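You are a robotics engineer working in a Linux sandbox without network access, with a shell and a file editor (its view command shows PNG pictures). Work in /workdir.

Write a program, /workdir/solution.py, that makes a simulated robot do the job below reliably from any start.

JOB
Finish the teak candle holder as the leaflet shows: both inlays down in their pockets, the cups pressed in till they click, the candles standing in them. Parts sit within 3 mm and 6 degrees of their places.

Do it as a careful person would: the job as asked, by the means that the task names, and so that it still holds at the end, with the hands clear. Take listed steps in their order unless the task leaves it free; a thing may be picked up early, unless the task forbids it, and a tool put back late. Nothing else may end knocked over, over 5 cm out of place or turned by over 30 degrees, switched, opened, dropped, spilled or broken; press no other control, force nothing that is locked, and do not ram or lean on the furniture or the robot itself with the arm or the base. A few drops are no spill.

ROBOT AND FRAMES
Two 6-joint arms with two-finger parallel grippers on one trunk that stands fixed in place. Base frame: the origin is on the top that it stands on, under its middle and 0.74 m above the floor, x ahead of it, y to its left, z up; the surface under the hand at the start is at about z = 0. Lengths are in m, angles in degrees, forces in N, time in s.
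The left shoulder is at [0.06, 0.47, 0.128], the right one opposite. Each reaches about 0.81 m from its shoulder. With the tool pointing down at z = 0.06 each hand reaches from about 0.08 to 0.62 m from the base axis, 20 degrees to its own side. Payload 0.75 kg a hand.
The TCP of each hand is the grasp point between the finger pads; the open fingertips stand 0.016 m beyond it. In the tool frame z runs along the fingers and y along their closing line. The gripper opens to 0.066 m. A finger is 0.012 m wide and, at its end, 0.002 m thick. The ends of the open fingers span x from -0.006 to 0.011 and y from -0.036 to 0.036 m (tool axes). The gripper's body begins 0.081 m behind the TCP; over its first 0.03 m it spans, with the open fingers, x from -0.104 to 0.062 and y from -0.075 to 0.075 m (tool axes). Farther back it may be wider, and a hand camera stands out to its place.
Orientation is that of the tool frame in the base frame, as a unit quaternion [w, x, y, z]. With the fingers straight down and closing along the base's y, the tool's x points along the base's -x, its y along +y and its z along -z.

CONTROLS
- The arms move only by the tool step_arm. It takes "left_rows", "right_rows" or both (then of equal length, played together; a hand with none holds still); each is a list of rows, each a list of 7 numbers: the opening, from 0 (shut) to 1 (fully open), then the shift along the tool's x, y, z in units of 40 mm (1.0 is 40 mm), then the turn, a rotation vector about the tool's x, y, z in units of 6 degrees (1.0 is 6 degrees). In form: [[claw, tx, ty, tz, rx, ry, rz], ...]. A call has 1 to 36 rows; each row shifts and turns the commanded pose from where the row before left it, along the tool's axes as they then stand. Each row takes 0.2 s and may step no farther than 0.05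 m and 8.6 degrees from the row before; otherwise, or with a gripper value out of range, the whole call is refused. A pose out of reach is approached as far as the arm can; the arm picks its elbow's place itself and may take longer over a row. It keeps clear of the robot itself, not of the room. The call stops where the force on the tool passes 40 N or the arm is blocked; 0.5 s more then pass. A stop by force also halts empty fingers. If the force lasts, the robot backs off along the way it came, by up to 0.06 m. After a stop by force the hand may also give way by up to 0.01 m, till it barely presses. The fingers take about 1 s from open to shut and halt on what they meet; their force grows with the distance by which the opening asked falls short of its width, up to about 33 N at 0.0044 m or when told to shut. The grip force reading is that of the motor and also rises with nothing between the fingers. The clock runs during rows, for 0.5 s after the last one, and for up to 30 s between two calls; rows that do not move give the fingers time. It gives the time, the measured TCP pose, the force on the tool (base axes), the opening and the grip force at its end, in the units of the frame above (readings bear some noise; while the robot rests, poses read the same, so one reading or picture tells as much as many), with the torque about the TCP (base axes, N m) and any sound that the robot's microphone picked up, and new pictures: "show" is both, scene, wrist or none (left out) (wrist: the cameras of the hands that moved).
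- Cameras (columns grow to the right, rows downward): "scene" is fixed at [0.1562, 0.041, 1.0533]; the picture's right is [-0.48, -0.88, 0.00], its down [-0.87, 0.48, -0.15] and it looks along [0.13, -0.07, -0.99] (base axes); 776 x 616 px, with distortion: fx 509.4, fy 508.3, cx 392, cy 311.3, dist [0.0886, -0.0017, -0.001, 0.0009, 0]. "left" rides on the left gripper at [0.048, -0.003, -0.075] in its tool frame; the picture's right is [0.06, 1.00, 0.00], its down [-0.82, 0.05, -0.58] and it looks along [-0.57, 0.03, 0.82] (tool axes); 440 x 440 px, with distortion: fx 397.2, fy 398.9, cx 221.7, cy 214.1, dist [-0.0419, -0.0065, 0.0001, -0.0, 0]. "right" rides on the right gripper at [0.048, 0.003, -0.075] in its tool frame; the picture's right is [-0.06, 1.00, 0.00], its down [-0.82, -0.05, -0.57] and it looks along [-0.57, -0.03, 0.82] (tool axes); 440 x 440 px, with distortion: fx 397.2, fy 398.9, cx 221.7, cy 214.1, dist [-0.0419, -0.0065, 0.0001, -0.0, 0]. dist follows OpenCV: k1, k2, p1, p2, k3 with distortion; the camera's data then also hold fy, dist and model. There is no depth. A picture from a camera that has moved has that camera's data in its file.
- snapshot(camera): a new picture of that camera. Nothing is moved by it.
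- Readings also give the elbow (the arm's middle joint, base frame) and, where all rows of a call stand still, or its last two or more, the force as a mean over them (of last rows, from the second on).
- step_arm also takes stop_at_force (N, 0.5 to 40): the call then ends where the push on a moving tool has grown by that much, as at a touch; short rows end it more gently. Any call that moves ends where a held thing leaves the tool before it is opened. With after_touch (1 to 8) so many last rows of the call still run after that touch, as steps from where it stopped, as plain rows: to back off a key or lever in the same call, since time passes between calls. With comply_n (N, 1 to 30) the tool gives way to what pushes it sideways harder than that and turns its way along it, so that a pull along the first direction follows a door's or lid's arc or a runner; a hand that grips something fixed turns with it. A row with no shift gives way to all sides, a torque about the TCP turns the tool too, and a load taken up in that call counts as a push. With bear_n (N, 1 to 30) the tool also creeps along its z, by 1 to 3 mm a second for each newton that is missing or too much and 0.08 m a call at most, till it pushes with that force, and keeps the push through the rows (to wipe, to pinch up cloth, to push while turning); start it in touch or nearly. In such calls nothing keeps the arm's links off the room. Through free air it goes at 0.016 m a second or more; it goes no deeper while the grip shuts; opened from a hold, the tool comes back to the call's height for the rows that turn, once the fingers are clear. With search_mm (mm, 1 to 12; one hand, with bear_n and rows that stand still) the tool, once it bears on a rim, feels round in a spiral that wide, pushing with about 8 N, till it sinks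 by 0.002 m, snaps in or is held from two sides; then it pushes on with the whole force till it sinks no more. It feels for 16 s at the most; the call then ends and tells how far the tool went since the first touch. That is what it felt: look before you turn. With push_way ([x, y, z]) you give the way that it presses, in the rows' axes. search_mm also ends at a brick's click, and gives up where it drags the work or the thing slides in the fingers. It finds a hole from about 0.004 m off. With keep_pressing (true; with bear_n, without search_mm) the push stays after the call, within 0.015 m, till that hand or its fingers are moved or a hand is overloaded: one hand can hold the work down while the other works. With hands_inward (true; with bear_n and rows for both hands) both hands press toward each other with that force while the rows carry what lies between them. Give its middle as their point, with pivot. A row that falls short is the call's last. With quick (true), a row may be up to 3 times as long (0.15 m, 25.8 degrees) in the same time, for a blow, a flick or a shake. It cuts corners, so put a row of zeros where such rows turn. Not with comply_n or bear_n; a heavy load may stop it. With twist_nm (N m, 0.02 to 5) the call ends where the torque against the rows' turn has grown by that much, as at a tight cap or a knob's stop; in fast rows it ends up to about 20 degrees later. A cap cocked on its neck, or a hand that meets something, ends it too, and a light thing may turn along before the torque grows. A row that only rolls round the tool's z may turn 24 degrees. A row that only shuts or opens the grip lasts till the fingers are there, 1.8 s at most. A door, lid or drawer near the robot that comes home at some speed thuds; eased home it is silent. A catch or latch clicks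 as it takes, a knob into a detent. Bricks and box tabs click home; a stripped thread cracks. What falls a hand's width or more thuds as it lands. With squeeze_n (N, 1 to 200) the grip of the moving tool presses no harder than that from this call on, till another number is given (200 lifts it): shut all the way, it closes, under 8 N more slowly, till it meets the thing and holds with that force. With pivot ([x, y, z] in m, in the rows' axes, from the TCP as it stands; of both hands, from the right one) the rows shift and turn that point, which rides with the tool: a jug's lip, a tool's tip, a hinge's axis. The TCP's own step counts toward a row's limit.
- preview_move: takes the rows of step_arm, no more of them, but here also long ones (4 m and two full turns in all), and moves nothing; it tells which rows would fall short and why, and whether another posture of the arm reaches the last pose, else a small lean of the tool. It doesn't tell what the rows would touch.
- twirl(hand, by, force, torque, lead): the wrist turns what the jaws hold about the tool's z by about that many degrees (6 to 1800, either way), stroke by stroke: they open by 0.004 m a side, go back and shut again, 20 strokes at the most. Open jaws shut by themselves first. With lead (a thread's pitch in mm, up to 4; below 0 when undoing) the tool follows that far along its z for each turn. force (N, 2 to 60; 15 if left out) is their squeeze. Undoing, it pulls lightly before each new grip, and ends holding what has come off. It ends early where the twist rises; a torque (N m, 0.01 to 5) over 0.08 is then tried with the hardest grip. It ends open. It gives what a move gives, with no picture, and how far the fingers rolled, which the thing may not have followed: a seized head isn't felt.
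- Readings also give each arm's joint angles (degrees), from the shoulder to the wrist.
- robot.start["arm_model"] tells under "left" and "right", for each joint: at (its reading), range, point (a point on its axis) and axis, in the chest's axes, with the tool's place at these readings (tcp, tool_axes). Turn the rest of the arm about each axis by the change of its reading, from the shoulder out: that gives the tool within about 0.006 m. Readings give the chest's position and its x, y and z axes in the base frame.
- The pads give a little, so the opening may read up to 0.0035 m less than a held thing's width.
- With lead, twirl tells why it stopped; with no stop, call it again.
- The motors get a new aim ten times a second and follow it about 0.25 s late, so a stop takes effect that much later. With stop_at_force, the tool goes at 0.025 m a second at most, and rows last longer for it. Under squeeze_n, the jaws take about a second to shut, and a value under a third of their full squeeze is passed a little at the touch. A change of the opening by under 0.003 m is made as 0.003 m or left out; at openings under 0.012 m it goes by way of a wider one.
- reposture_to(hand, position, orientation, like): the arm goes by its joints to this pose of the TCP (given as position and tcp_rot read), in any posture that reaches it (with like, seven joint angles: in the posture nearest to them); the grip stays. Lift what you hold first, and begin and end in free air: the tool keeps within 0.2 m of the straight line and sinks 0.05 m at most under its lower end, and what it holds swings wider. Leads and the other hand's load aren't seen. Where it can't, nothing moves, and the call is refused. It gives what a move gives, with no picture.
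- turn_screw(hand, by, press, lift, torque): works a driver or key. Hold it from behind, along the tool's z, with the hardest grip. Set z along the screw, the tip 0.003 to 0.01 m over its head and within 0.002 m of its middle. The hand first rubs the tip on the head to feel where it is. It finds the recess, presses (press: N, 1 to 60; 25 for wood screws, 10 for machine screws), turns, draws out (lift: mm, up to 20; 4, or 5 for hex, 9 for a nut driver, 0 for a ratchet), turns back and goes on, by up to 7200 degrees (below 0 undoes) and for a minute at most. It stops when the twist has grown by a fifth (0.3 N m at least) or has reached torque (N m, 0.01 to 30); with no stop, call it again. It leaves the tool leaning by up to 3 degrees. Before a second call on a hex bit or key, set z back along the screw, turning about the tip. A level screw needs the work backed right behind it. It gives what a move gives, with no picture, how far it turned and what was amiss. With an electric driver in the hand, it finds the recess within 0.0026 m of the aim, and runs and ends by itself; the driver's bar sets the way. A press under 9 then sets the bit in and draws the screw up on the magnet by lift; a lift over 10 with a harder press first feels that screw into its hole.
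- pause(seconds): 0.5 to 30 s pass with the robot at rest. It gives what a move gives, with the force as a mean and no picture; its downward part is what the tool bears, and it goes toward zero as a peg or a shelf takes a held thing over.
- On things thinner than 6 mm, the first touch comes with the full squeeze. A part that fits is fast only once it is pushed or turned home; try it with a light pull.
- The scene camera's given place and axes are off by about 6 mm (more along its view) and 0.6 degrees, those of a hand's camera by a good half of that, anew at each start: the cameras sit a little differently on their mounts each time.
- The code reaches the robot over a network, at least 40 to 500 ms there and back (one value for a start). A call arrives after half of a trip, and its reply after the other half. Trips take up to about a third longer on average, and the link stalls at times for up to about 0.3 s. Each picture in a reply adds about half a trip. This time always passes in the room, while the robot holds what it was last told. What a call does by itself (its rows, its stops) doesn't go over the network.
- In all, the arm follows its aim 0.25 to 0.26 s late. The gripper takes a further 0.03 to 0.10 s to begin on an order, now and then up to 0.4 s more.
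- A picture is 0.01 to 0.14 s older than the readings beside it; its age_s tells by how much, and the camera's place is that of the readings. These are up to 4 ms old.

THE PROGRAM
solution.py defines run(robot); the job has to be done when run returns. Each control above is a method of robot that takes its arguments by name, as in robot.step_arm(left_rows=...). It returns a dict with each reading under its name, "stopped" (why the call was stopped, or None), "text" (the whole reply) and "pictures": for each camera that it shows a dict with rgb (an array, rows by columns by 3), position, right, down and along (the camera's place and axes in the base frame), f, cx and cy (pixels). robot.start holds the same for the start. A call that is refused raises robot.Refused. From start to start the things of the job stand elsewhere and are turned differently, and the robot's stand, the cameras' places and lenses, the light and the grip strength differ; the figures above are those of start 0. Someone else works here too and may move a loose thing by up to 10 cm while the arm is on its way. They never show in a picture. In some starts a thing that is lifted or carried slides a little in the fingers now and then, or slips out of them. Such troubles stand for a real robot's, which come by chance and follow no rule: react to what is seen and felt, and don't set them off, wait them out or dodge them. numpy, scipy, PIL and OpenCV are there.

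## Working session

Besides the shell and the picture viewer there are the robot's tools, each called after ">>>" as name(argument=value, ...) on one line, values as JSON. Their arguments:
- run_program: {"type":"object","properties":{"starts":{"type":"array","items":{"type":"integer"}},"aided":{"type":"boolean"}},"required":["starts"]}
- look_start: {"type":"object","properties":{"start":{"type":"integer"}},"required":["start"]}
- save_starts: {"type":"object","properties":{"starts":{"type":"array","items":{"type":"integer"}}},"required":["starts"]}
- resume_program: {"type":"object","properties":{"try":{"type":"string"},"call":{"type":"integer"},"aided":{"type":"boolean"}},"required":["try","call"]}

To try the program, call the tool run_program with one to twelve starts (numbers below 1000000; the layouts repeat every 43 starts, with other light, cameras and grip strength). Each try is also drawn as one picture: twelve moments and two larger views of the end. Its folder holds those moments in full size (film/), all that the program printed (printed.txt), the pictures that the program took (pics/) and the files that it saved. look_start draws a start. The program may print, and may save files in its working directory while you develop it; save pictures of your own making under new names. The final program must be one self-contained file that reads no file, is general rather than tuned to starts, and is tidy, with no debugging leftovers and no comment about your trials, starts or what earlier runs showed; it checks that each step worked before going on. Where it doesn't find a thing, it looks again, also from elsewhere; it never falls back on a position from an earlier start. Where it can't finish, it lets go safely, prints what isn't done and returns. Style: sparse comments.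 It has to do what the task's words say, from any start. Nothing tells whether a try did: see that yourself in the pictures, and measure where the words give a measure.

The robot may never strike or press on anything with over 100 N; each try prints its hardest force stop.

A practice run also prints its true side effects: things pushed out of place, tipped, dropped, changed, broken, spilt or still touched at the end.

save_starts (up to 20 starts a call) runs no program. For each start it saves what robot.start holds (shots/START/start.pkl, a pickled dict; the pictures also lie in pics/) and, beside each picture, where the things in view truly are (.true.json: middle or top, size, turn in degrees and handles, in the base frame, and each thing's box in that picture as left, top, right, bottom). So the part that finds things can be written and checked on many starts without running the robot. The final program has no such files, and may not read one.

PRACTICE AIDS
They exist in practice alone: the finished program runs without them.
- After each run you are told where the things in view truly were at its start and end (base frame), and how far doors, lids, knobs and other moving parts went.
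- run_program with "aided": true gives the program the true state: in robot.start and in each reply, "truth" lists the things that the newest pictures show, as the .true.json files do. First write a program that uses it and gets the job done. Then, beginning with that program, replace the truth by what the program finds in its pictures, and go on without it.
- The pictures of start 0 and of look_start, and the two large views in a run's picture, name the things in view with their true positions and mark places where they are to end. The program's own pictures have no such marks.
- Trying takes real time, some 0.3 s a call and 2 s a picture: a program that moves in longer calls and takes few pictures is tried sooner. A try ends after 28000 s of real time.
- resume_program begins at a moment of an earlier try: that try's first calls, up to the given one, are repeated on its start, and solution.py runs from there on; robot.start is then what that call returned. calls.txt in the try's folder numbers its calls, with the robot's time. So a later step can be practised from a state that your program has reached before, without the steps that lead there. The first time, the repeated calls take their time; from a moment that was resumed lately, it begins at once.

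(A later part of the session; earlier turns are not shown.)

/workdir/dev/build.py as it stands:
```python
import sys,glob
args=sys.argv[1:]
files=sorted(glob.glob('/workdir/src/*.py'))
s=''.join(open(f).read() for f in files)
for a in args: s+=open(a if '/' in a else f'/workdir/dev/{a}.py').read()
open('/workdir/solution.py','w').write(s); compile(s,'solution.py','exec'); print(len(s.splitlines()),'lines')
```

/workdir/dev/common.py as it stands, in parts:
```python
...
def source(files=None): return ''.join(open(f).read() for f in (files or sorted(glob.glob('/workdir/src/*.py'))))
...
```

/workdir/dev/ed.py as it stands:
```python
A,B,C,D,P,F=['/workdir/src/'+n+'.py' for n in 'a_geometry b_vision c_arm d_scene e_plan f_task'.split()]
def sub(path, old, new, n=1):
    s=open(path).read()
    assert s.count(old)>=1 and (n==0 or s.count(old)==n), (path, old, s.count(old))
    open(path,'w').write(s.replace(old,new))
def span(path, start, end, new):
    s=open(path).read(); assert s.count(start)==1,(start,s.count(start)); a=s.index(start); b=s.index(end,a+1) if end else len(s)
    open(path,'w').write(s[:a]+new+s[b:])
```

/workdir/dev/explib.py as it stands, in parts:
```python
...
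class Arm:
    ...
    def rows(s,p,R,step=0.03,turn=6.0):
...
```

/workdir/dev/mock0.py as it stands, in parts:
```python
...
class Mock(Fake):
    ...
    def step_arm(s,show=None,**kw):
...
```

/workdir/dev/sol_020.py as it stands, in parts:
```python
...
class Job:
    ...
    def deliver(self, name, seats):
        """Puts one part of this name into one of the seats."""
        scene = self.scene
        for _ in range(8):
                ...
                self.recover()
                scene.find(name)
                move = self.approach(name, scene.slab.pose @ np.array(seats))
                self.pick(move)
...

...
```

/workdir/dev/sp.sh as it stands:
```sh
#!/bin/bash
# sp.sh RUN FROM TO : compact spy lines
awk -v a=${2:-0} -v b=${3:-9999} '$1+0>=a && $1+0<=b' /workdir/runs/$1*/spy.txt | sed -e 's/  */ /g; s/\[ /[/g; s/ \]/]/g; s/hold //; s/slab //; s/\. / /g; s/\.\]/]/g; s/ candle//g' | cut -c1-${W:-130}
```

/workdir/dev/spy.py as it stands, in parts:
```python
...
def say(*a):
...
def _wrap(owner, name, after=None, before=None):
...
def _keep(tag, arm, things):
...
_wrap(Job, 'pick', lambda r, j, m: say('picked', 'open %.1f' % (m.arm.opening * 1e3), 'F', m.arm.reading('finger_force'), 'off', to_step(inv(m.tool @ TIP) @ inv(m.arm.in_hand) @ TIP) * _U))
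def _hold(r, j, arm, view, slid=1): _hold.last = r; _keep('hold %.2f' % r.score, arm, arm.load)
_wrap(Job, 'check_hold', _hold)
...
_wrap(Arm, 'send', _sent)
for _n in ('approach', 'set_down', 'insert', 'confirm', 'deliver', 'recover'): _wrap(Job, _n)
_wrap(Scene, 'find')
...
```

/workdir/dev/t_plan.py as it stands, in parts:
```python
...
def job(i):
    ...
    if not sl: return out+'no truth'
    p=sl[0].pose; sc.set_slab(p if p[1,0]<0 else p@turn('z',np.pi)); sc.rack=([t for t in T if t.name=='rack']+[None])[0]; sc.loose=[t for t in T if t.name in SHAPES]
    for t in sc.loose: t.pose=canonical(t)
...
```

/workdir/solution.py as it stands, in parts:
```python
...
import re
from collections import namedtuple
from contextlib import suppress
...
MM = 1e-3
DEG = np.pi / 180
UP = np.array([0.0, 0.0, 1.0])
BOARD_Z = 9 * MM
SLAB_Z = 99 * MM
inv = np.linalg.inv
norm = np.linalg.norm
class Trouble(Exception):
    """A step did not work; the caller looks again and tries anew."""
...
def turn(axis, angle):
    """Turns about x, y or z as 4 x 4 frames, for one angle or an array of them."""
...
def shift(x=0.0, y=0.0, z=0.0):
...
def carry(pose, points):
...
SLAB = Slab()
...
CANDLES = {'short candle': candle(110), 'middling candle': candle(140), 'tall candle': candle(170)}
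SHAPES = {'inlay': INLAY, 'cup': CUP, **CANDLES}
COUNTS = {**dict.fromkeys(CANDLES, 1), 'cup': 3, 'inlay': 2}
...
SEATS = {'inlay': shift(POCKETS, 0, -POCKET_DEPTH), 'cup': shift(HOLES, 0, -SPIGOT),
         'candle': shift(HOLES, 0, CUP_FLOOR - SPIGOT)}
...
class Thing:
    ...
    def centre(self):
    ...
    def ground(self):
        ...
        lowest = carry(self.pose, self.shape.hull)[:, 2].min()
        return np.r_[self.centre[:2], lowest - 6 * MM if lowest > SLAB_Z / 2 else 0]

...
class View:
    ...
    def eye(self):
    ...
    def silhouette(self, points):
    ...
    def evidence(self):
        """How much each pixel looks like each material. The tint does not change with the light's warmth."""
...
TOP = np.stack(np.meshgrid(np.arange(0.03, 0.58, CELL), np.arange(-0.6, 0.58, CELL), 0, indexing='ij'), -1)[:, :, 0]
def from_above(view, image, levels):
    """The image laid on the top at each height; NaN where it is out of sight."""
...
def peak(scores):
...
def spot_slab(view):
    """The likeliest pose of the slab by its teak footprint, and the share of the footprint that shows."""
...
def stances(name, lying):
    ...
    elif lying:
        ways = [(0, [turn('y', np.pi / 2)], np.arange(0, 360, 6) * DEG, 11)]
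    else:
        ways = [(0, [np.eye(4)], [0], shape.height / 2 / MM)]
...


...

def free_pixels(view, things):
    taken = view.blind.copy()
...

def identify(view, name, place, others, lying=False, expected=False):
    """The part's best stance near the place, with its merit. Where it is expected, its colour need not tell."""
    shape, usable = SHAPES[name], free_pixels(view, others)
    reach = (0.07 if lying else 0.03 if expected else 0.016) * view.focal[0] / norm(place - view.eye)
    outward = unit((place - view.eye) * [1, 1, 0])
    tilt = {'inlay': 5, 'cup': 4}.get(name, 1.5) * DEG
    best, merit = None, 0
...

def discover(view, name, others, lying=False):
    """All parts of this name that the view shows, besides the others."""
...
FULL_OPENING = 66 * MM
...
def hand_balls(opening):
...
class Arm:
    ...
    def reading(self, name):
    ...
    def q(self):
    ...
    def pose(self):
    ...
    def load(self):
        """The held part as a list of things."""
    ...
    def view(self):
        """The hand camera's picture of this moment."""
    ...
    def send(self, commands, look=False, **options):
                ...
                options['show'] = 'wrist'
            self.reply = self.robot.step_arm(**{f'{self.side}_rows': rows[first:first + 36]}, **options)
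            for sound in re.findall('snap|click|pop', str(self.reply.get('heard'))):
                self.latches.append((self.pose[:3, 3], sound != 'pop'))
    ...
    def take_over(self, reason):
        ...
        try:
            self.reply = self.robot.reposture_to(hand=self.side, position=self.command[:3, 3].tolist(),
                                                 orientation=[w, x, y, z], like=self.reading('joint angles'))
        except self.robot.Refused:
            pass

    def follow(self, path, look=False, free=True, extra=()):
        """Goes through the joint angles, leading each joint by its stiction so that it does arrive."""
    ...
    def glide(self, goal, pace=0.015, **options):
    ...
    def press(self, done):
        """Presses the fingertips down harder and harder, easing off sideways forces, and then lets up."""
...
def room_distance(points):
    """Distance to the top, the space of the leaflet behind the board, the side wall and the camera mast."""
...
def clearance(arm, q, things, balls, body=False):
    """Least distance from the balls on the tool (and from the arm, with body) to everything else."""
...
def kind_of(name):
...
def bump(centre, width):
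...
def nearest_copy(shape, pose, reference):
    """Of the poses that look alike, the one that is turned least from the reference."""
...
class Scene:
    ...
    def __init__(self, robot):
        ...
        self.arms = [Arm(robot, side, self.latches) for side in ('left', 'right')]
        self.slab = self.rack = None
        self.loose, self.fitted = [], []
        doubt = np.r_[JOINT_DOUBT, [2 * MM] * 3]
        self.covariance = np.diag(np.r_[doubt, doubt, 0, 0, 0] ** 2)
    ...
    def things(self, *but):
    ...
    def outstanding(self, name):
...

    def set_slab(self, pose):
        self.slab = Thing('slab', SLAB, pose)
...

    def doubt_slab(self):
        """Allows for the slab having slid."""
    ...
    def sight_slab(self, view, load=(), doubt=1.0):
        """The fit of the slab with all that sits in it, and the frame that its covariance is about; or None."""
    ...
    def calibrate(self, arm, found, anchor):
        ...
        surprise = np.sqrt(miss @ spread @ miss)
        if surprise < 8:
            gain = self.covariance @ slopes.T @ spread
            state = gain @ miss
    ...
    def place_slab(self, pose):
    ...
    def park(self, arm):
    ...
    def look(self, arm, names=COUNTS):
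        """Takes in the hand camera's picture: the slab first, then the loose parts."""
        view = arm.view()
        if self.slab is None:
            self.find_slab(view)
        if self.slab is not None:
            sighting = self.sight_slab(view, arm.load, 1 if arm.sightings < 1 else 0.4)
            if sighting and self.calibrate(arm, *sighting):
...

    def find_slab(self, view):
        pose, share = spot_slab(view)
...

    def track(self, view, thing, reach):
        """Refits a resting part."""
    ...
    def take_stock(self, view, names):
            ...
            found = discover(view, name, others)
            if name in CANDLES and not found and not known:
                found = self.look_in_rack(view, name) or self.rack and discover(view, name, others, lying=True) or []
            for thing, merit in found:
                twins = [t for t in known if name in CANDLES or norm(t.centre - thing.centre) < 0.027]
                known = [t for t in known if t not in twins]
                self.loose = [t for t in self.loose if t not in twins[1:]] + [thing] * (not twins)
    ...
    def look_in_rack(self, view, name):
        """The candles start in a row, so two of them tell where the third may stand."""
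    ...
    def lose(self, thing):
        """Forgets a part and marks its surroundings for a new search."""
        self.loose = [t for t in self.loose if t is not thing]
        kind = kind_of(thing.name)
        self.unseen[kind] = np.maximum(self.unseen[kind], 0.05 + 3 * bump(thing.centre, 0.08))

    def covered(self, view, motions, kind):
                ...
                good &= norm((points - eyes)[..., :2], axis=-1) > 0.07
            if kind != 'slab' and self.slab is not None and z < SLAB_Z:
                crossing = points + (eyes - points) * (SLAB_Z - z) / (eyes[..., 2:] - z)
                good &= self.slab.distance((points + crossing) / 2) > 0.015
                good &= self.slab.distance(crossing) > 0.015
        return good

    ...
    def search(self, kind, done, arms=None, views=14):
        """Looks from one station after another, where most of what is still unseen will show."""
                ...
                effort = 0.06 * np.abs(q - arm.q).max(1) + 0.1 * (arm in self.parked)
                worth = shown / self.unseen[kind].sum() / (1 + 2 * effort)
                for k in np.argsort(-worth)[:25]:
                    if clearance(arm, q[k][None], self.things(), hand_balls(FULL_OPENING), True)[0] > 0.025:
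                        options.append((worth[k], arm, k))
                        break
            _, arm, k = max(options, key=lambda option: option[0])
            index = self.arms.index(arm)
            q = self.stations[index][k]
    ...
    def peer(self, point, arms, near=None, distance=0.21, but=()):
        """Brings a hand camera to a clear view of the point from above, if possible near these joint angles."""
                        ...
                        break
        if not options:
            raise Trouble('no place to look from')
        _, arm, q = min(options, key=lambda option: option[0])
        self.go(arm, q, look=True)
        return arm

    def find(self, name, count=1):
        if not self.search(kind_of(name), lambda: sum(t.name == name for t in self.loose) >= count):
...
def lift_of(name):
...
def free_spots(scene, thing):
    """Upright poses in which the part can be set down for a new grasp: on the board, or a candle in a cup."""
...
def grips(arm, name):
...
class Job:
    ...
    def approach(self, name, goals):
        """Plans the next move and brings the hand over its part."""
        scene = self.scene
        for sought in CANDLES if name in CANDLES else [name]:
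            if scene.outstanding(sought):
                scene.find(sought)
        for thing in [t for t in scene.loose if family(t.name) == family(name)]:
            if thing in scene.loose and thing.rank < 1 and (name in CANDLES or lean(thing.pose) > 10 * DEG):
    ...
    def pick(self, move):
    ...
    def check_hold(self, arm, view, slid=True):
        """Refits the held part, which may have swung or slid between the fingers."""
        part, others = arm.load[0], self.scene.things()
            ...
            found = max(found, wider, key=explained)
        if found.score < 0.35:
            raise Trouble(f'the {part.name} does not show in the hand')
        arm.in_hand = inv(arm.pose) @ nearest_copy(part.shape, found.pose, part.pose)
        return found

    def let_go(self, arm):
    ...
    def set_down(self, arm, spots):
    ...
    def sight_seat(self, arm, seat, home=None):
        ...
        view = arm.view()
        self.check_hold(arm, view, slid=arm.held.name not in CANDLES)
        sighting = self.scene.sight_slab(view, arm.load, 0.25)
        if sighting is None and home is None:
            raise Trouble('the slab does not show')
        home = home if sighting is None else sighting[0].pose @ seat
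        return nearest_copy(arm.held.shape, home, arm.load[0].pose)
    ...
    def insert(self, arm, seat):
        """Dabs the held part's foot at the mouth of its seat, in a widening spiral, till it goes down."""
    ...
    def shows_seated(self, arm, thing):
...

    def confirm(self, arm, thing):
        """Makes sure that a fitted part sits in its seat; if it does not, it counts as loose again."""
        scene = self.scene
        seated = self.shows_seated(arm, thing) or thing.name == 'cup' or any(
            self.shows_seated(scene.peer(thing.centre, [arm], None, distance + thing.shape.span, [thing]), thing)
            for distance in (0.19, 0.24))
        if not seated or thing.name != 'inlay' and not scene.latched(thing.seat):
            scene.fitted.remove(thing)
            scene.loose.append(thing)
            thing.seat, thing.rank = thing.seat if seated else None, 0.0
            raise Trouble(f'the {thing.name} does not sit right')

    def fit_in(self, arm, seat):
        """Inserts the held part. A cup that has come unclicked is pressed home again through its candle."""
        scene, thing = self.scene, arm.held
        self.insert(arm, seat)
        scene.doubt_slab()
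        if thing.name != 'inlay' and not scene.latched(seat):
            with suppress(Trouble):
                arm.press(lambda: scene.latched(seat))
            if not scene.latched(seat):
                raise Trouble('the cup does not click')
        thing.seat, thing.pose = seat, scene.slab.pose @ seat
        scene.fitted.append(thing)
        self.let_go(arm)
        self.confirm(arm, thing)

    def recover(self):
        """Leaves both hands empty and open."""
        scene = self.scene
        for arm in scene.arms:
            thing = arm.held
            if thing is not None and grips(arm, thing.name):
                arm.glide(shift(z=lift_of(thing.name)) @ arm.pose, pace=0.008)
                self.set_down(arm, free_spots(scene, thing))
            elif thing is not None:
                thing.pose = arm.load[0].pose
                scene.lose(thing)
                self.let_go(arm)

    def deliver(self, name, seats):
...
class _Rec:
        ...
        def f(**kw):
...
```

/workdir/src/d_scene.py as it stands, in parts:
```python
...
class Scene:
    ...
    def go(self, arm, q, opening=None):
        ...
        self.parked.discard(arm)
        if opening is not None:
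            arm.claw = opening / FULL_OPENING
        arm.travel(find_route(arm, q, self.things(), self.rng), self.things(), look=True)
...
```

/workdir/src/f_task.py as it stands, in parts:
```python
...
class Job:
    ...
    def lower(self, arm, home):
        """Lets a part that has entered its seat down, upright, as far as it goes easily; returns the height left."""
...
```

```bash
cd /workdir; cat > /tmp/e.py <<'E'
import sys; sys.path.insert(0,'/workdir/dev')
from ed import *
# ---- vision: parts on the slab's top, leaning candles
sub(B,"""        ways = [(0, [turn('y', np.pi / 2)], np.arange(0, 360, 6) * DEG, 11)]
""","""        yaws = np.arange(0, 360, 6) * DEG
        ways = [(0, [turn('y', np.pi / 2)], yaws, 11), (0.05, turn('y', np.array([77, 103]) * DEG), yaws, 26)]
""")
span(B,"def free_pixels(view, things):","def identify(",'''def free_pixels(view, things, floor):
    """The pixels that none of the things takes up which rise well above the floor."""
    taken = view.blind.copy()
    for thing in things:
        hull = carry(thing.pose, thing.shape.hull)
        if thing.name != 'rack' and hull[:, 2].max() > floor + 0.01 and carry(inv(view.pose), thing.centre)[2] > 0.03:
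            grown = 17 if thing.name in CANDLES else 1
            taken |= cv2.dilate(view.silhouette(hull), np.ones((grown, grown)))
    return taken == 0


''')
sub(B,"shape, usable = SHAPES[name], free_pixels(view, others)","shape, usable = SHAPES[name], free_pixels(view, others, place[2])")
sub(B,"tilt = {'inlay': 5, 'cup': 4}.get(name, 1.5) * DEG","tilt = (1.5 if name in CANDLES and not lying else 4.5) * DEG")
span(B,"def discover(",None,'''def discover(view, name, others, lying=False, slab=None):
    """All parts of this name that the view shows besides the others: on the board, or on the slab's top."""
    shape, found = SHAPES[name], []
    standing, floor = name in CANDLES and not lying, SLAB_Z - 6 * MM if slab else 0
    levels = floor + (np.linspace(0.045, shape.height - 0.01, 6) if standing else np.array([0.024]))
    layers = from_above(view, view.evidence[name] * free_pixels(view, others, floor), levels)
    scores = np.nan_to_num(layers, nan=0.2).mean(0).astype(np.float32)
    scores = cv2.GaussianBlur(scores, (0, 0), 1.0 if standing else 2.4)
    distance = norm(TOP - view.eye, axis=-1)
    scores[(distance > min(0.56, 1.9 * view.eye[2])) | (room_distance(TOP + 0.04 * UP) < 0.005)] = 0
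    if standing:
        scores[norm((TOP - view.eye)[..., :2], axis=-1) < 0.05] = 0
    if slab:
        scores[slab.distance(TOP + 0.05 * UP) > 0] = 0
    for _ in range(4):
        score, place = peak(scores)
        if score < 0.36:
            break
        thing, merit = identify(view, name, place + floor * UP, others + [t for t, _ in found], lying)
        scores[norm(TOP - place, axis=-1) < 0.022] = 0
        if thing and merit > (0.38 if name in CANDLES else 0.34):
            found.append((thing, merit))
            covered = cv2.dilate(view.silhouette(carry(thing.pose, shape.hull)), np.ones((9, 9)))
            scores[np.nan_to_num(from_above(view, covered, levels)).max(0) > 0] = 0
    return sorted(found, key=lambda f: -f[1])[:1 if name in CANDLES else 3]
''')
sub(A,"return np.r_[self.centre[:2], lowest - 6 * MM if lowest > SLAB_Z / 2 else 0]","return np.r_[self.centre[:2], min(lowest, SLAB_Z) - 6 * MM if lowest > SLAB_Z / 2 else 0]")
# ---- arm
sub(C,"""            self.reply = self.robot.step_arm(**{f'{self.side}_rows': rows[first:first + 36]}, **options)
""","""            self.reply = self.robot.step_arm(**{f'{self.side}_rows': rows[first:first + 36]}, **options)
""")
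sub(C,"""        try:
            self.reply = self.robot.reposture_to(hand=self.side, position=self.command[:3, 3].tolist(),
                                                 orientation=[w, x, y, z], like=self.reading('joint angles'))
        except self.robot.Refused:
            pass
""","""        with suppress(self.robot.Refused):
            self.reply = self.robot.reposture_to(hand=self.side, position=self.command[:3, 3].tolist(),
                                                 orientation=[w, x, y, z], like=self.reading('joint angles'))
""")
# ---- scene
sub(D,"""        self.slab = self.rack = None
        self.loose, self.fitted = [], []
""","""        self.slab, self.slab_known = Thing('slab', SLAB, shift(z=-1) @ turn('z', -np.pi / 2)), False
        self.rack = None
        self.loose, self.fitted = [], []
        self.lost, self.dropped = set(), set()
""")
span(D,"    def set_slab(self, pose):","    def doubt_slab","")
sub(D,"""        if surprise < 8:
            gain""","""        if surprise >= 8:
            self.doubt_slab()
        else:
            gain""")
sub(D,"""        if opening is not None:
""","""        if opening is not None and arm.held is None:
""")
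span(D,"        if self.slab is None:\n            self.find_slab(view)","            sighting = self.sight_slab(view, arm.load, 1 if","""        if not self.slab_known:
            self.spot(view, arm.load)
        if self.slab_known:
""")
span(D,"    def find_slab(self, view):","    def track(",'''    def spot(self, view, load):
        """Looks for the slab all over the view."""
        (pose, share), before = spot_slab(view), self.slab.pose
        self.unseen['slab'] *= np.where(self.covered(view, np.eye(4)[None], 'slab')[0], 0.2, 1)
        if share > 0.15:
            self.unseen['slab'] += share * bump(pose[:3, 3], 0.07)
        if share > 0.66:
            self.place_slab(pose if pose[:3, 0] @ before[:3, 0] > 0 else pose @ turn('z', np.pi))
            sighting = self.sight_slab(view, load)
            self.slab_known = sighting is not None and sighting[0].score > 0.6
            if self.slab_known:
                self.covariance[18:] = self.covariance[:, 18:] = 0
                self.covariance[18:, 18:] = np.diag([0.02, 0.02, 4 * DEG]) ** 2
            else:
                self.place_slab(before)

    def lose_slab(self):
        self.slab_known = False
        self.unseen['slab'] = 1e-3 + bump(self.slab.centre, 0.08)

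''')
sub(D,"""            if name in CANDLES and not found and not known:
                found = self.look_in_rack(view, name) or self.rack and discover(view, name, others, lying=True) or []
""","""            if name in CANDLES and not found and not known:
                found = self.look_in_rack(view, name) or (discover(view, name, others, True) if self.rack else [])
            if name in self.dropped and not (name in CANDLES and (found or known)):
                found += discover(view, name, others + [t for t, _ in found], True, self.slab)
""")
sub(D,"""        kind = kind_of(thing.name)
        self.unseen[kind] = np.maximum(self.unseen[kind], 0.05 + 3 * bump(thing.centre, 0.08))
""","""        self.lost.add(thing.name)
        if thing.centre[2] > 0.06:
            self.dropped.add(thing.name)
        kind = kind_of(thing.name)
        self.unseen[kind] = np.maximum(self.unseen[kind], 0.05 + 3 * bump(thing.centre, 0.08))
""")
sub(D,"""            if kind != 'slab' and self.slab is not None and z < SLAB_Z:
                crossing = points + (eyes - points) * (SLAB_Z - z) / (eyes[..., 2:] - z)
                good &= self.slab.distance((points + crossing) / 2) > 0.015
                good &= self.slab.distance(crossing) > 0.015
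""","""            if kind != 'slab' and z < SLAB_Z:
                crossing = points + (eyes - points) * (SLAB_Z - z) / (eyes[..., 2:] - z)
                gap = np.minimum(self.slab.distance((points + crossing) / 2), self.slab.distance(crossing))
                good &= (gap > 0.015) | ((self.slab.distance(points) < 0) & bool(self.dropped))
""")
sub(D,"if clearance(arm, q[k][None], self.things(), hand_balls(FULL_OPENING), True)[0] > 0.025:","if clearance(arm, q[k][None], self.things(), balls, True)[0] > 0.025:")
sub(D,"""                worth = shown / self.unseen[kind].sum() / (1 + 2 * effort)
""","""                worth = shown / self.unseen[kind].sum() / (1 + 2 * effort)
                balls = arm.balls if arm.held else hand_balls(FULL_OPENING)
""")
sub(D,"""            _, arm, k = max(options, key=lambda option: option[0])
            index""","""            if not options:
                break
            _, arm, k = max(options, key=lambda option: option[0])
            index""")
span(D,"    def find(self, name, count=1):",None,'''    def count(self, name):
        return sum(t.name == name for t in self.loose)

    def find_slab(self):
        if not self.search('slab', lambda: self.slab_known):
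            raise Trouble('the slab is not found')

    def find(self, name):
        """Searches for what has gone missing, and makes sure of one part of this name."""
        for lost in sorted(self.lost):
            self.search(kind_of(lost), lambda: self.count(lost) >= self.outstanding(lost), views=7)
            self.lost.discard(lost)
        if not self.search(kind_of(name), lambda: self.count(name)):
            self.unseen[kind_of(name)] += 0.05
            raise Trouble(f'the {name} is not found')

    def survey(self):
        """Finds the slab, gauges both arms against it, and then finds the parts."""
        for arm in self.arms[::-1] + self.arms[1:]:
            if not arm.sightings:
                self.look(arm)
        self.find_slab()
        for arm in self.arms[::-1]:
            def gauged():
                self.unseen['slab'] = 1e-3 + bump(self.slab.centre, 0.06)
                return arm.sightings > 1.5

            self.search('slab', gauged, [arm], views=4)
        for name, count in COUNTS.items():
            self.search(kind_of(name), lambda: self.count(name) >= count, views=6)
        if not self.search('candle', lambda: self.rack is not None):
            raise Trouble('the candles are not found')
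''')
# ---- job
sub(F,"""        for sought in CANDLES if name in CANDLES else [name]:
            if scene.outstanding(sought):
                scene.find(sought)
""","""        scene.find(name)
""")
sub(F,'''        """Refits the held part, which may have swung or slid between the fingers."""''','''        """Refits the held part, which may have swung or slid between the fingers. False if it does not show."""''')
sub(F,"""        if found.score < 0.35:
            raise Trouble(f'the {part.name} does not show in the hand')
        arm.in_hand = inv(arm.pose) @ nearest_copy(part.shape, found.pose, part.pose)
        return found
""","""        if found.score > 0.35:
            arm.in_hand = inv(arm.pose) @ nearest_copy(part.shape, found.pose, part.pose)
        return found.score > 0.35
""")
sub(F,"""        self.check_hold(arm, view, slid=arm.held.name not in CANDLES)
""","""        if not self.check_hold(arm, view, slid=arm.held.name not in CANDLES):
            raise Trouble(f'the {arm.held.name} does not show in the hand')
""")
sub(F,"""            raise Trouble('the slab does not show')
""","""            self.scene.lose_slab()
            raise Trouble('the slab is not where it was')
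""")
span(F,"    def confirm(self, arm, thing):",None,'''    def confirm(self, arm, thing):
        """Makes sure that a fitted part sits in its seat; if it does not, it counts as loose again."""
        scene = self.scene
        latched = scene.latched(thing.seat)
        seated = self.shows_seated(arm, thing) or (thing.name == 'cup' and latched) or any(
            self.shows_seated(scene.peer(thing.centre, [arm], None, distance + thing.shape.span, [thing]), thing)
            for distance in (0.19, 0.24))
        if not seated or not (latched or thing.name == 'inlay'):
            scene.fitted.remove(thing)
            scene.loose.append(thing)
            thing.seat, thing.rank = thing.seat if seated else None, 0.0
            raise Trouble(f'the {thing.name} does not sit right')

    def fit_in(self, arm, seat):
        """Inserts the held part. A cup that has come unclicked is pressed home again through its candle."""
        scene, thing = self.scene, arm.held
        try:
            self.insert(arm, seat)
        except Trouble:
            if grips(arm) or norm(carry(inv(scene.slab.pose @ seat), arm.load[0].centre)[:2]) > 0.01:
                raise
        scene.doubt_slab()
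        if thing.name != 'inlay' and grips(arm) and not scene.latched(seat):
            with suppress(Trouble):
                arm.press(lambda: scene.latched(seat))
        thing.seat, thing.pose = seat, scene.slab.pose @ seat
        scene.fitted.append(thing)
        self.let_go(arm)
        self.confirm(arm, thing)

    # ---- the course of the work

    def recover(self):
        """Leaves both hands empty, with the slab's place known."""
        scene = self.scene
        for arm in scene.arms:
            if arm.held is not None and grips(arm):
                arm.glide(shift(z=lift_of(arm.held.name)) @ arm.pose, pace=0.008)
            elif arm.held is not None:
                scene.lose(arm.load[0])
                self.let_go(arm)
        scene.find_slab()
        for arm in scene.arms:
            if arm.held is not None:
                ways = (False,) if arm.held.name in CANDLES else (False, True)
                self.set_down(arm, np.vstack([free_spots(scene, arm.held, lying) for lying in ways]))

    def free_seats(self, name):
        if name in CANDLES:
            return SEATS['candle'][[list(CANDLES).index(name)]]
        taken = [t.seat[0, 3] for t in self.scene.fitted if t.name == name]
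        return np.array([seat for seat in SEATS[name] if seat[0, 3] not in taken])

    def next_part(self, failures):
        """Inlays, cups, then the candles from the far end; one that gives trouble lets the others go first."""
        scene = self.scene
        names = [name for name in ('inlay', 'cup', *CANDLES) if scene.outstanding(name)]
        if not names or names[0] not in CANDLES:
            return names[0] if names else None
        shoulder = carry(inv(scene.slab.pose), scene.arms[1].shoulder)
        return min(names, key=lambda n: failures[n] // 3 - norm(self.free_seats(n)[0, :3, 3] - shoulder))

    def advance(self, name):
        """One move of a part of this name: into a seat, or to a spot for a new grasp."""
        seats = self.free_seats(name)
        move = self.approach(name, self.scene.slab.pose @ seats)
        self.pick(move)
        if move.final is None:
            self.set_down(move.arm, move.goal[None])
        else:
            self.fit_in(move.arm, seats[move.final])

    def work(self):
        scene, attempts = self.scene, Counter()
        while max(attempts.values(), default=0) < 16:
            name = self.next_part(attempts) if scene.rack else 'survey'
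            attempts[name] += 1
            try:
                if name == 'survey':
                    attempts[name] += 3
                    scene.survey()
                    continue
                self.recover()
                if name is not None:
                    self.advance(name)
                    continue
                for candle in [t for t in scene.fitted[::-1] if t.name in CANDLES]:
                    self.confirm(scene.arms[1], candle)
                return
            except Trouble as trouble:
                print(f'Trying again: {trouble}')

    def leave(self):
        """Puts down what is still held, takes the hands clear and tells what is left."""
        scene = self.scene
        if any(arm.held for arm in scene.arms):
            with suppress(Trouble):
                self.recover()
        for arm in scene.arms:
            for part in arm.load:
                floor = SLAB_Z if scene.slab.distance(part.centre * [1, 1, 0] + 0.05 * UP) < 0 else BOARD_Z
                with suppress(Trouble):
                    arm.glide(shift(z=floor - carry(part.pose, part.shape.hull)[:, 2].min()) @ arm.pose, pace=0.006)
                with suppress(Trouble):
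                    self.let_go(arm)
            with suppress(Trouble):
                scene.park(arm)
        left = [f'{scene.outstanding(name)} x {name}' for name in reversed(COUNTS) if scene.outstanding(name)]
        print('Not in place: ' + ', '.join(left) if left else 'The candle holder is finished.')


def run(robot):
    job = Job(robot)
    job.work()
    job.leave()
''')
sub(A,"from collections import namedtuple","from collections import Counter, namedtuple")
S='/workdir/dev/spy.py'
sub(S,"def _hold(r, j, arm, view, slid=1): _hold.last = r; _keep('hold %.2f' % r.score, arm, arm.load)","""def _loc(r, *a, **k): _loc.last = r
_wrap(globals(), 'locate', _loc)
def _hold(r, j, arm, view, slid=1):
    _hold.last = _loc.last; _keep('hold %.2f' % _loc.last.score, arm, arm.load)
    if _loc.last.score < .55: say('HOLD %.2f' % _loc.last.score, r)""")
sub(S,"'confirm', 'deliver', 'recover')","'confirm', 'advance', 'recover')")
sub('/workdir/dev/t_plan.py',"sc.set_slab(p if","sc.place_slab(p if")
E
python3 /tmp/e.py; python3 dev/build.py spy shim; python3 -m pyflakes solution.py 2>&1 | head -5; python3 dev/t_plan.py 0; cat dev/mock0.py | head -30
```

```text
1975 lines
python3.13: No module named pyflakes
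 0 | L+10:0.5 L+35:1.8 | R+0:0.0 L+5:0.1 R+20:1.1 | R-15:3.4 | R+0:0.1 | R+0:0.1  3s
from common import *
import time
g={}; exec(open('/workdir/solution.py').read(),g); globals().update({k:v for k,v in g.items() if k!='run'})
class Mock(Fake):
    def __init__(s,i):
        s.start=shot(i); s.start['truth']=truth(i); s.cur=dict(s.start); s.rows=0; s.pics=0
    def step_arm(s,show=None,**kw):
        for k,rows in kw.items():
            sd=k[:-5]; w,x,y,z=s.cur[sd+'_tcp_rot']; M=frame(Rotation.from_quat([x,y,z,w]).as_matrix(),s.cur[sd+'_position'])
            for r in rows:
                assert norm(r[1:4])*.04<=.05 and norm(r[4:])*6<=8.6
                M=M@to_frame(np.r_[np.array(r[1:4])*.04,np.array(r[4:])*6*DEG])
            x,y,z,w=Rotation.from_matrix(M[:3,:3]).as_quat(); s.cur=dict(s.cur); s.cur[sd+'_tcp_rot']=[w,x,y,z]; s.cur[sd+'_position']=M[:3,3]; s.rows+=len(rows)+3
        s.pics+=show is not None; s.cur['pictures']={}
        return s.cur
for i in (3,20,28,42):
    m=Mock(i); t=time.time(); g['_run'](m); print(i,m.rows*.2,m.pics,time.time()-t)
for i in range(43):
    r=Fake(shot(i)); q=np.array([Arm(r,s).q for s in ('left','right')])
    if not in_range(q).all() or abs(r.start['right_position'][1])>.4: print(i,q/DEG,r.start['right_position'])
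```

```bash
cd /workdir; cat > /tmp/e.py <<'E'
import sys; sys.path.insert(0,'/workdir/dev')
from ed import *
sub(D,"[t for t, _ in found], True, self.slab)","[t for t, _ in found], name in CANDLES, self.slab)")
sub(F,"scene.peer(thing.centre, [arm], None, distance + thing.shape.span, [thing]), thing)","scene.peer(thing.centre, scene.arms, None, distance + thing.shape.span, [thing]), thing)")
span(F,"    def work(self):","    def leave(self):",'''    def work(self):
        scene, failures = self.scene, Counter()
        for _ in range(60):
            name = self.next_part(failures)
            try:
                if scene.rack is None:
                    scene.survey()
                self.recover()
                if name is None:
                    for candle in [t for t in scene.fitted[::-1] if t.name in CANDLES]:
                        self.confirm(scene.arms[1], candle)
                    return
                self.advance(name)
            except Trouble as trouble:
                print(f'Setback: {trouble}')
                failures[name] += 1
                if failures[name] == 9:
                    return

''')
E
python3 /tmp/e.py; python3 dev/build.py spy shim
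python3 - <<'E'
import sys; sys.path.insert(0,'dev')
from common import *
import ast,builtins
src=source(); t=ast.parse(src); names=set(dir(builtins))
for n in ast.walk(t):
    if isinstance(n,(ast.FunctionDef,ast.ClassDef)): names.add(n.name)
    elif isinstance(n,ast.Name) and isinstance(n.ctx,ast.Store): names.add(n.id)
    elif isinstance(n,ast.arg): names.add(n.arg)
    elif isinstance(n,ast.alias): names.add(n.asname or n.name)
    elif isinstance(n,ast.ExceptHandler): names.add(n.name)
print({n.id for n in ast.walk(t) if isinstance(n,ast.Name) and n.id not in names})
E
```

```text
1974 lines
set()
```

>>> run_program(starts=[89,108,126,120,94,128,95,96], aided=true)

```text
start 89: the program ran to its end; ended at 968 s after 268 calls; force stops 0; side effects: none; picture: runs/021_start89/film.png
truly, at the start (base frame, m): teak slab middle [0.392, -0.084, 0.054], turned -37.0 degrees; butterfly inlay middle [0.411, 0.146, 0.021], turned 14.0 degrees; butterfly inlay middle [0.166, 0.252, 0.012], turned 118.0 degrees; short candle middle [0.37, -0.311, 0.064], turned -90.0 degrees; middling candle middle [0.369, -0.376, 0.079], turned -90.0 degrees; tall candle middle [0.37, -0.246, 0.094], turned -90.0 degrees; brass candle cup middle [0.202, 0.089, 0.028], turned 113.0 degrees; brass candle cup middle [0.262, 0.1, 0.028], turned 118.0 degrees; brass candle cup middle [0.169, 0.166, 0.017], turned 124.0 degrees; candle work board middle [0.37, -0.041, 0.017], turned -90.0 degrees; candle holder leaflet middle [0.662, -0.015, 0.133], turned -90.0 degrees
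truly, at the end (base frame, m): teak slab middle [0.392, -0.084, 0.054], turned -37.0 degrees; butterfly inlay middle [0.355, -0.054, 0.099], turned -38.0 degrees; butterfly inlay middle [0.43, -0.112, 0.099], turned 143.0 degrees; short candle middle [0.37, -0.311, 0.064], turned -90.0 degrees; middling candle middle [0.369, -0.376, 0.079], turned -90.0 degrees; tall candle middle [0.37, -0.246, 0.094], turned -90.0 degrees; brass candle cup middle [0.174, 0.087, 0.017], turned 91.0 degrees; brass candle cup middle [0.317, -0.026, 0.1], turned 113.0 degrees; brass candle cup middle [0.228, 0.486, 0.019], turned -35.0 degrees
Setback: the right arm was stopped: stopped in row 4 (right hand): the held thing left the tool; the commanded pose is now the measured one
Setback: the slab is not where it was
Setback: the slab is not found
Setback: the slab is not found
Setback: the slab is not found
Setback: the slab is not found
Setback: the slab is not found
Setback: the slab is not found
Setback: the slab is not found
Not in place: 2 x cup, 1 x tall candle, 1 x middling candle, 1 x short candle
wall 1464 cpu 256 pics 194

start 108: the program ran to its end; ended at 456 s after 173 calls; force stops 0; side effects: none; picture: runs/021_start108/film.png
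truly, at the start (base frame, m): teak slab middle [0.311, 0.029, 0.054], turned 167.0 degrees; butterfly inlay middle [0.336, -0.085, 0.021], turned 153.0 degrees; butterfly inlay middle [0.229, 0.33, 0.021], turned 109.0 degrees; short candle middle [0.356, -0.282, 0.064], turned -90.0 degrees; middling candle middle [0.356, -0.347, 0.079], turned -90.0 degrees; tall candle middle [0.357, -0.217, 0.094], turned -90.0 degrees; brass candle cup middle [0.32, 0.237, 0.028], turned -47.0 degrees; brass candle cup middle [0.339, 0.385, 0.028], turned -169.0 degrees; brass candle cup middle [0.43, 0.186, 0.028], turned 15.0 degrees; candle work board middle [0.358, -0.012, 0.017], turned -90.0 degrees; candle holder leaflet middle [0.664, 0.031, 0.133], turned -91.0 degrees
truly, at the end (base frame, m): teak slab middle [0.311, 0.029, 0.054], turned 167.0 degrees; butterfly inlay middle [0.357, 0.019, 0.099], turned 167.0 degrees; butterfly inlay middle [0.265, 0.04, 0.099], turned 167.0 degrees; short candle middle [0.218, 0.05, 0.142], turned -48.0 degrees; middling candle middle [0.311, 0.029, 0.157], turned 140.0 degrees; tall candle middle [0.404, 0.007, 0.172], turned 129.0 degrees; brass candle cup middle [0.219, 0.051, 0.1], turned -44.0 degrees; brass candle cup middle [0.311, 0.029, 0.1], turned 157.0 degrees; brass candle cup middle [0.404, 0.008, 0.1], turned -30.0 degrees
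The candle holder is finished.
wall 745 cpu 89 pics 92

start 126: the program ran to its end; ended at 503 s after 177 calls; force stops 0; side effects: none; picture: runs/021_start126/film.png
truly, at the start (base frame, m): teak slab middle [0.343, -0.034, 0.054], turned -92.0 degrees; butterfly inlay middle [0.44, -0.016, 0.021], turned -36.0 degrees; butterfly inlay middle [0.254, 0.28, 0.021], turned 66.0 degrees; short candle middle [0.354, -0.304, 0.064], turned -92.0 degrees; middling candle middle [0.353, -0.369, 0.079], turned -92.0 degrees; tall candle middle [0.356, -0.239, 0.094], turned -92.0 degrees; brass candle cup middle [0.261, 0.088, 0.028], turned 118.0 degrees; brass candle cup middle [0.427, 0.175, 0.028], turned 28.0 degrees; brass candle cup middle [0.279, 0.164, 0.028], turned -121.0 degrees; candle work board middle [0.363, -0.034, 0.017], turned -92.0 degrees; candle holder leaflet middle [0.667, -0.005, 0.133], turned -89.0 degrees
truly, at the end (base frame, m): teak slab middle [0.343, -0.034, 0.054], turned -92.0 degrees; butterfly inlay middle [0.341, -0.081, 0.099], turned -92.0 degrees; butterfly inlay middle [0.344, 0.014, 0.099], turned 88.0 degrees; short candle middle [0.345, 0.061, 0.142], turned -166.0 degrees; middling candle middle [0.343, -0.034, 0.157], turned 16.0 degrees; tall candle middle [0.339, -0.129, 0.172], turned -68.0 degrees; brass candle cup middle [0.34, -0.129, 0.1], turned 145.0 degrees; brass candle cup middle [0.345, 0.061, 0.1], turned -11.0 degrees; brass candle cup middle [0.343, -0.034, 0.1], turned -133.0 degrees
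The candle holder is finished.
wall 811 cpu 101 pics 93

start 120: the program ran to its end; ended at 483 s after 169 calls; force stops 0; side effects: none; picture: runs/021_start120/film.png
truly, at the start (base frame, m): teak slab middle [0.273, -0.177, 0.054], turned 95.0 degrees; butterfly inlay middle [0.394, 0.396, 0.021], turned 175.0 degrees; butterfly inlay middle [0.208, 0.333, 0.021], turned -143.0 degrees; short candle middle [0.368, -0.267, 0.064], turned -89.0 degrees; middling candle middle [0.369, -0.332, 0.079], turned -89.0 degrees; tall candle middle [0.368, -0.202, 0.094], turned -89.0 degrees; brass candle cup middle [0.429, -0.083, 0.028], turned -7.0 degrees; brass candle cup middle [0.468, 0.12, 0.028], turned 90.0 degrees; brass candle cup middle [0.372, 0.034, 0.028], turned 178.0 degrees; candle work board middle [0.365, 0.003, 0.017], turned -89.0 degrees; candle holder leaflet middle [0.658, 0.097, 0.133], turned -90.0 degrees
truly, at the end (base frame, m): teak slab middle [0.273, -0.177, 0.054], turned 95.0 degrees; butterfly inlay middle [0.277, -0.224, 0.099], turned 95.0 degrees; butterfly inlay middle [0.269, -0.129, 0.099], turned 94.0 degrees; short candle middle [0.265, -0.082, 0.142], turned -130.0 degrees; middling candle middle [0.273, -0.177, 0.157], turned -55.0 degrees; tall candle middle [0.281, -0.272, 0.172], turned -90.0 degrees; brass candle cup middle [0.273, -0.177, 0.1], turned -14.0 degrees; brass candle cup middle [0.265, -0.082, 0.1], turned 65.0 degrees; brass candle cup middle [0.281, -0.271, 0.1], turned -103.0 degrees
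Setback: the cup is not where it was
The candle holder is finished.
wall 760 cpu 114 pics 94

start 94: the program ran to its end; ended at 723 s after 224 calls; force stops 0; side effects: none; picture: runs/021_start94/film.png
truly, at the start (base frame, m): teak slab middle [0.448, -0.19, 0.054], turned -89.0 degrees; butterfly inlay middle [0.225, 0.114, 0.021], turned 23.0 degrees; butterfly inlay middle [0.321, 0.423, 0.012], turned 85.0 degrees; short candle middle [0.372, -0.283, 0.064], turned -90.0 degrees; middling candle middle [0.372, -0.348, 0.079], turned -90.0 degrees; tall candle middle [0.373, -0.218, 0.094], turned -90.0 degrees; brass candle cup middle [0.313, 0.182, 0.028], turned -134.0 degrees; brass candle cup middle [0.469, 0.06, 0.028], turned 95.0 degrees; brass candle cup middle [0.45, 0.337, 0.028], turned 130.0 degrees; candle work board middle [0.374, -0.013, 0.017], turned -90.0 degrees; candle holder leaflet middle [0.662, -0.015, 0.133], turned -90.0 degrees
truly, at the end (base frame, m): teak slab middle [0.448, -0.19, 0.054], turned -89.0 degrees; butterfly inlay middle [0.447, -0.142, 0.099], turned 91.0 degrees; butterfly inlay middle [0.448, -0.237, 0.099], turned -89.0 degrees; short candle middle [0.446, -0.095, 0.142], turned 35.0 degrees; middling candle middle [0.448, -0.19, 0.157], turned -86.0 degrees; tall candle middle [0.449, -0.285, 0.172], turned -103.0 degrees; brass candle cup middle [0.446, -0.095, 0.1], turned 125.0 degrees; brass candle cup middle [0.449, -0.285, 0.1], turned 99.0 degrees; brass candle cup middle [0.448, -0.19, 0.1], turned 67.0 degrees
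Setback: the inlay is not where it was
Setback: no clear way for the right arm
The candle holder is finished.
wall 1013 cpu 177 pics 122

start 128: the program ran to its end; ended at 518 s after 177 calls; force stops 0; side effects: none; picture: runs/021_start128/film.png
truly, at the start (base frame, m): teak slab middle [0.398, 0.049, 0.054], turned 160.0 degrees; butterfly inlay middle [0.44, 0.356, 0.021], turned -85.0 degrees; butterfly inlay middle [0.31, 0.423, 0.012], turned -69.0 degrees; short candle middle [0.373, -0.282, 0.064], turned -90.0 degrees; middling candle middle [0.372, -0.347, 0.079], turned -90.0 degrees; tall candle middle [0.373, -0.217, 0.094], turned -90.0 degrees; brass candle cup middle [0.345, 0.336, 0.028], turned 98.0 degrees; brass candle cup middle [0.442, 0.251, 0.028], turned -82.0 degrees; brass candle cup middle [0.174, 0.144, 0.017], turned 89.0 degrees; candle work board middle [0.375, -0.012, 0.017], turned -90.0 degrees; candle holder leaflet middle [0.66, -0.027, 0.133], turned -90.0 degrees
truly, at the end (base frame, m): teak slab middle [0.398, 0.049, 0.054], turned 160.0 degrees; butterfly inlay middle [0.353, 0.066, 0.099], turned -20.0 degrees; butterfly inlay middle [0.443, 0.032, 0.099], turned 160.0 degrees; short candle middle [0.309, 0.081, 0.142], turned 151.0 degrees; middling candle middle [0.398, 0.049, 0.157], turned 134.0 degrees; tall candle middle [0.488, 0.017, 0.172], turned -16.0 degrees; brass candle cup middle [0.309, 0.081, 0.1], turned 79.0 degrees; brass candle cup middle [0.398, 0.049, 0.1], turned -86.0 degrees; brass candle cup middle [0.488, 0.017, 0.1], turned 173.0 degrees
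Setback: the cup is not where it was
The candle holder is finished.
wall 828 cpu 108 pics 90

start 95: the program ran to its end; ended at 951 s after 278 calls; force stops 0; side effects: none; picture: runs/021_start95/film.png
truly, at the start (base frame, m): teak slab middle [0.46, -0.062, 0.054], turned 111.0 degrees; butterfly inlay middle [0.465, 0.263, 0.021], turned 151.0 degrees; butterfly inlay middle [0.206, 0.234, 0.021], turned 162.0 degrees; short candle middle [0.373, -0.337, 0.064], turned -89.0 degrees; middling candle middle [0.374, -0.402, 0.079], turned -89.0 degrees; tall candle middle [0.372, -0.272, 0.094], turned -89.0 degrees; brass candle cup middle [0.226, -0.177, 0.028], turned -178.0 degrees; brass candle cup middle [0.447, 0.15, 0.028], turned 7.0 degrees; brass candle cup middle [0.212, 0.158, 0.028], turned -91.0 degrees; candle work board middle [0.369, -0.067, 0.017], turned -89.0 degrees; candle holder leaflet middle [0.668, -0.029, 0.133], turned -90.0 degrees
truly, at the end (base frame, m): teak slab middle [0.46, -0.062, 0.054], turned 111.0 degrees; butterfly inlay middle [0.444, -0.018, 0.099], turned 111.0 degrees; butterfly inlay middle [0.477, -0.107, 0.099], turned 111.0 degrees; short candle middle [0.373, -0.337, 0.064], turned -89.0 degrees; middling candle middle [0.374, -0.402, 0.079], turned -89.0 degrees; tall candle middle [0.372, -0.272, 0.094], turned -89.0 degrees; brass candle cup middle [0.494, -0.151, 0.1], turned 162.0 degrees; brass candle cup middle [0.224, 0.475, 0.019], turned 9.0 degrees; brass candle cup middle [0.426, 0.026, 0.1], turned -88.0 degrees
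Setback: the slab is not where it was
Setback: the slab is not found
Setback: the slab is not found
Setback: the slab is not found
Setback: the slab is not found
Setback: the slab is not found
Setback: the slab is not found
Setback: the slab is not found
Setback: the slab is not found
Not in place: 1 x cup, 1 x tall candle, 1 x middling candle, 1 x short candle
wall 1367 cpu 203 pics 190

start 96: the program ran to its end; ended at 588 s after 210 calls; force stops 0; side effects: none; picture: runs/021_start96/film.png
truly, at the start (base frame, m): teak slab middle [0.467, -0.053, 0.054], turned -88.0 degrees; butterfly inlay middle [0.271, 0.12, 0.021], turned -98.0 degrees; butterfly inlay middle [0.321, 0.272, 0.021], turned -5.0 degrees; short candle middle [0.375, -0.288, 0.064], turned -90.0 degrees; middling candle middle [0.374, -0.353, 0.079], turned -90.0 degrees; tall candle middle [0.375, -0.223, 0.094], turned -90.0 degrees; brass candle cup middle [0.44, 0.15, 0.028], turned 61.0 degrees; brass candle cup middle [0.445, 0.288, 0.028], turned 65.0 degrees; brass candle cup middle [0.35, 0.37, 0.028], turned 38.0 degrees; candle work board middle [0.376, -0.018, 0.017], turned -90.0 degrees; candle holder leaflet middle [0.667, 0.006, 0.133], turned -89.0 degrees
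truly, at the end (base frame, m): teak slab middle [0.467, -0.053, 0.054], turned -88.0 degrees; butterfly inlay middle [0.469, -0.101, 0.099], turned -88.0 degrees; butterfly inlay middle [0.466, -0.006, 0.099], turned 92.0 degrees; short candle middle [0.464, 0.042, 0.142], turned -179.0 degrees; middling candle middle [0.467, -0.053, 0.157], turned -133.0 degrees; tall candle middle [0.471, -0.148, 0.172], turned 68.0 degrees; brass candle cup middle [0.464, 0.042, 0.1], turned 55.0 degrees; brass candle cup middle [0.467, -0.053, 0.1], turned 11.0 degrees; brass candle cup middle [0.471, -0.148, 0.1], turned -55.0 degrees
The candle holder is finished.
wall 900 cpu 125 pics 107
```

```bash
cd /workdir; W=115 dev/sp.sh 021_start89 60 175 | grep -v inspect | head -40; echo; W=115 dev/sp.sh 021_start95 105 170| grep -v inspect | head -20
```

```text
 64 plan inlay [275 -200 21] lean 0 right tilt 0 final 0 cost 0.4
 66 plan inlay [270.7 -205.1 20.2] lean 1 right tilt 0 final 0 cost 0.4
 72 picked open 46.7 F 32.9 off [0.4 0 1.4 -0.1 0.3 -0.3]
 73 see 0.83 0.75/107 h 32.7 tip [-0.5 -0 14] -1.1
 74 see 0.85 0.73/91 h 18.6 tip [-0.6 -0.1 14] -1.1
 75 peck [0.2 0 6.4 0.1 -0.1 -0.1] Fz 2.0
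 76 low [0.2 -0.1 -0.3 -0 0.2 0.1] Fz 10.1
 79 seated inlay True
 79 FITTED inlay t 311.2
 80 plan cup [196.7 86.2 27.5] lean 1 right tilt 5 final 2 cost 0.1
 81 plan cup [196.9 86 28.1] lean 1 right tilt 5 final 2 cost 0.1
 90 picked open 26.2 F 33.4 off [-1 -0.1 1.1 0.3 0.1 -0.2]
 91 TROUBLE send the right arm was stopped: stopped in row 4 (right hand): the held thing left the tool; the comman
 91 lose cup [199 68.9 170.4]
 96 plan cup [257.4 98.3 27.7] lean 1 left tilt 10 final 0 cost 0.1
 98 plan cup [258.9 99.7 28.2] lean 0 left tilt 10 final 0 cost 0.1
105 picked open 25.8 F 33.0 off [1.8 0.1 2.3 -0.4 0.3 -0.3]
106 see 0.84 0.82/87 h 40.0 tip [3.3 -0.1 21.9] 9.7
107 see 0.85 0.86/113 h 21.2 tip [3.4 -0.2 21.9] 9.8
108 peck [-0 0.3 16.5 -0.1 0.2 -0.1] Fz 5.7
109 see 0.85 0.87/108 h 30.9 tip [3.4 -0.2 21.9] 9.7
110 peck [0.3 0.3 16.3 -0.1 -0.1 -0.1] Fz 6.5
111 see 0.86 0.86/105 h 31.7 tip [3.4 -0.2 21.9] 9.8
112 peck [-0.5 0.3 12.1 0.1 0.2 0.2] Fz 2.7
114 low [0.1 0.7 1.8 0 -0.2 -0.3] Fz 1.5
119 press [-0.5 0.1 0.3 -0.2 -0.2 -0.4] True [1.3 -2.5 -6.1] Fz -6.1
122 seated cup True
122 FITTED cup t 423.3
122 plan cup [164.2 164 17.7] lean 77 left tilt 35 final 0 cost 2.4
123 plan cup [166.6 168.7 15.5] lean 77 left tilt 40 final 0 cost 2.5
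130 picked open 26.6 F 33.0 off [-0.9 0 -0.5 -0.5 0.4 0.5]
131 TROUBLE sight_seat the is not where it was
147 TROUBLE recover the is not found
162 TROUBLE recover the is not found

111 picked open 26.5 F 27.3 off [0.3 -0 0.1 0.2 -0.3 -0.1]
112 TROUBLE sight_seat the is not where it was
128 TROUBLE recover the is not found
143 TROUBLE recover the is not found
159 TROUBLE recover the is not found
```

```bash
cd /workdir; python3 dev/notes.py 021_start89 131 132 133 134 135 136 w=3 k=0.7; cp pics/z.png pics/z1.png; python3 dev/notes.py 021_start95 112 113 114 w=3 k=0.7; python3 -c "
import cv2,numpy as np
cv2.imwrite('pics/z.png',np.vstack([cv2.imread('pics/z1.png'),cv2.imread('pics/z.png')]))"; python3 dev/t_truth.py 021_start89 90 96 cup | cut -c1-160
```

```text
90 r 5 t344.1 [196.7  91.6  84.7] [0.9, 0.8, -5.1] op26.2  bras[201, 88, 60] bras[262, 100, 28] bras[169, 166, 17]/77
91 r 17 t346.9 [195.7  73.2 192.8] [2.5, 10.6, 3.3] op0.0  bras[174, 87, 17]/77 bras[262, 100, 28] bras[169, 166, 17]/77
92 r 1 t348.7 [195.5  72.9 194.6] [1.1, 6.2, 2.3] op49.8  bras[174, 87, 17]/77 bras[262, 100, 28] bras[169, 166, 17]/77
93 r 1 t349.6 [195.5  72.9 194.5] [1.5, 5.6, 2.6] op49.8  bras[174, 87, 17]/77 bras[262, 100, 28] bras[169, 166, 17]/77
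94 r 5 t351.4 [184.8  64.5 251.4] [-2.0, -12.3, -5.3] op49.8  bras[174, 87, 17]/77 bras[262, 100, 28] bras[169, 166, 17]/77
95 r 7 t354.3 [214.1 -86.  274.4] [3.3, 10.1, 4.9] op65.7  bras[174, 87, 17]/77 bras[262, 100, 28] bras[169, 166, 17]/77
96 r 8 t359.6 [185.1  15.9 125.8] [0.4, 0.3, 2.6] op65.7  bras[174, 87, 17]/77 bras[262, 100, 28] bras[169, 166, 17]/77Traceback (most recent call last):
  File "<string>", line 3, in <module>
    cv2.imwrite('pics/z.png',np.vstack([cv2.imread('pics/z1.png'),cv2.imread('pics/z.png')]))
                             ~~~~~~~~~^^^^^^^^^^^^^^^^^^^^^^^^^^^^^^^^^^^^^^^^^^^^^^^^^^^^^^
    return _nx.concatenate(arrs, 0, dtype=dtype, casting=casting)
           ~~~~~~~~~~~~~~~^^^^^^^^^^^^^^^^^^^^^^^^^^^^^^^^^^^^^^^
ValueError: all the input array dimensions except for the concatenation axis must match exactly, but along dimension 1, the array at index 0 has size 924 and the array at index 1 has size 616
```

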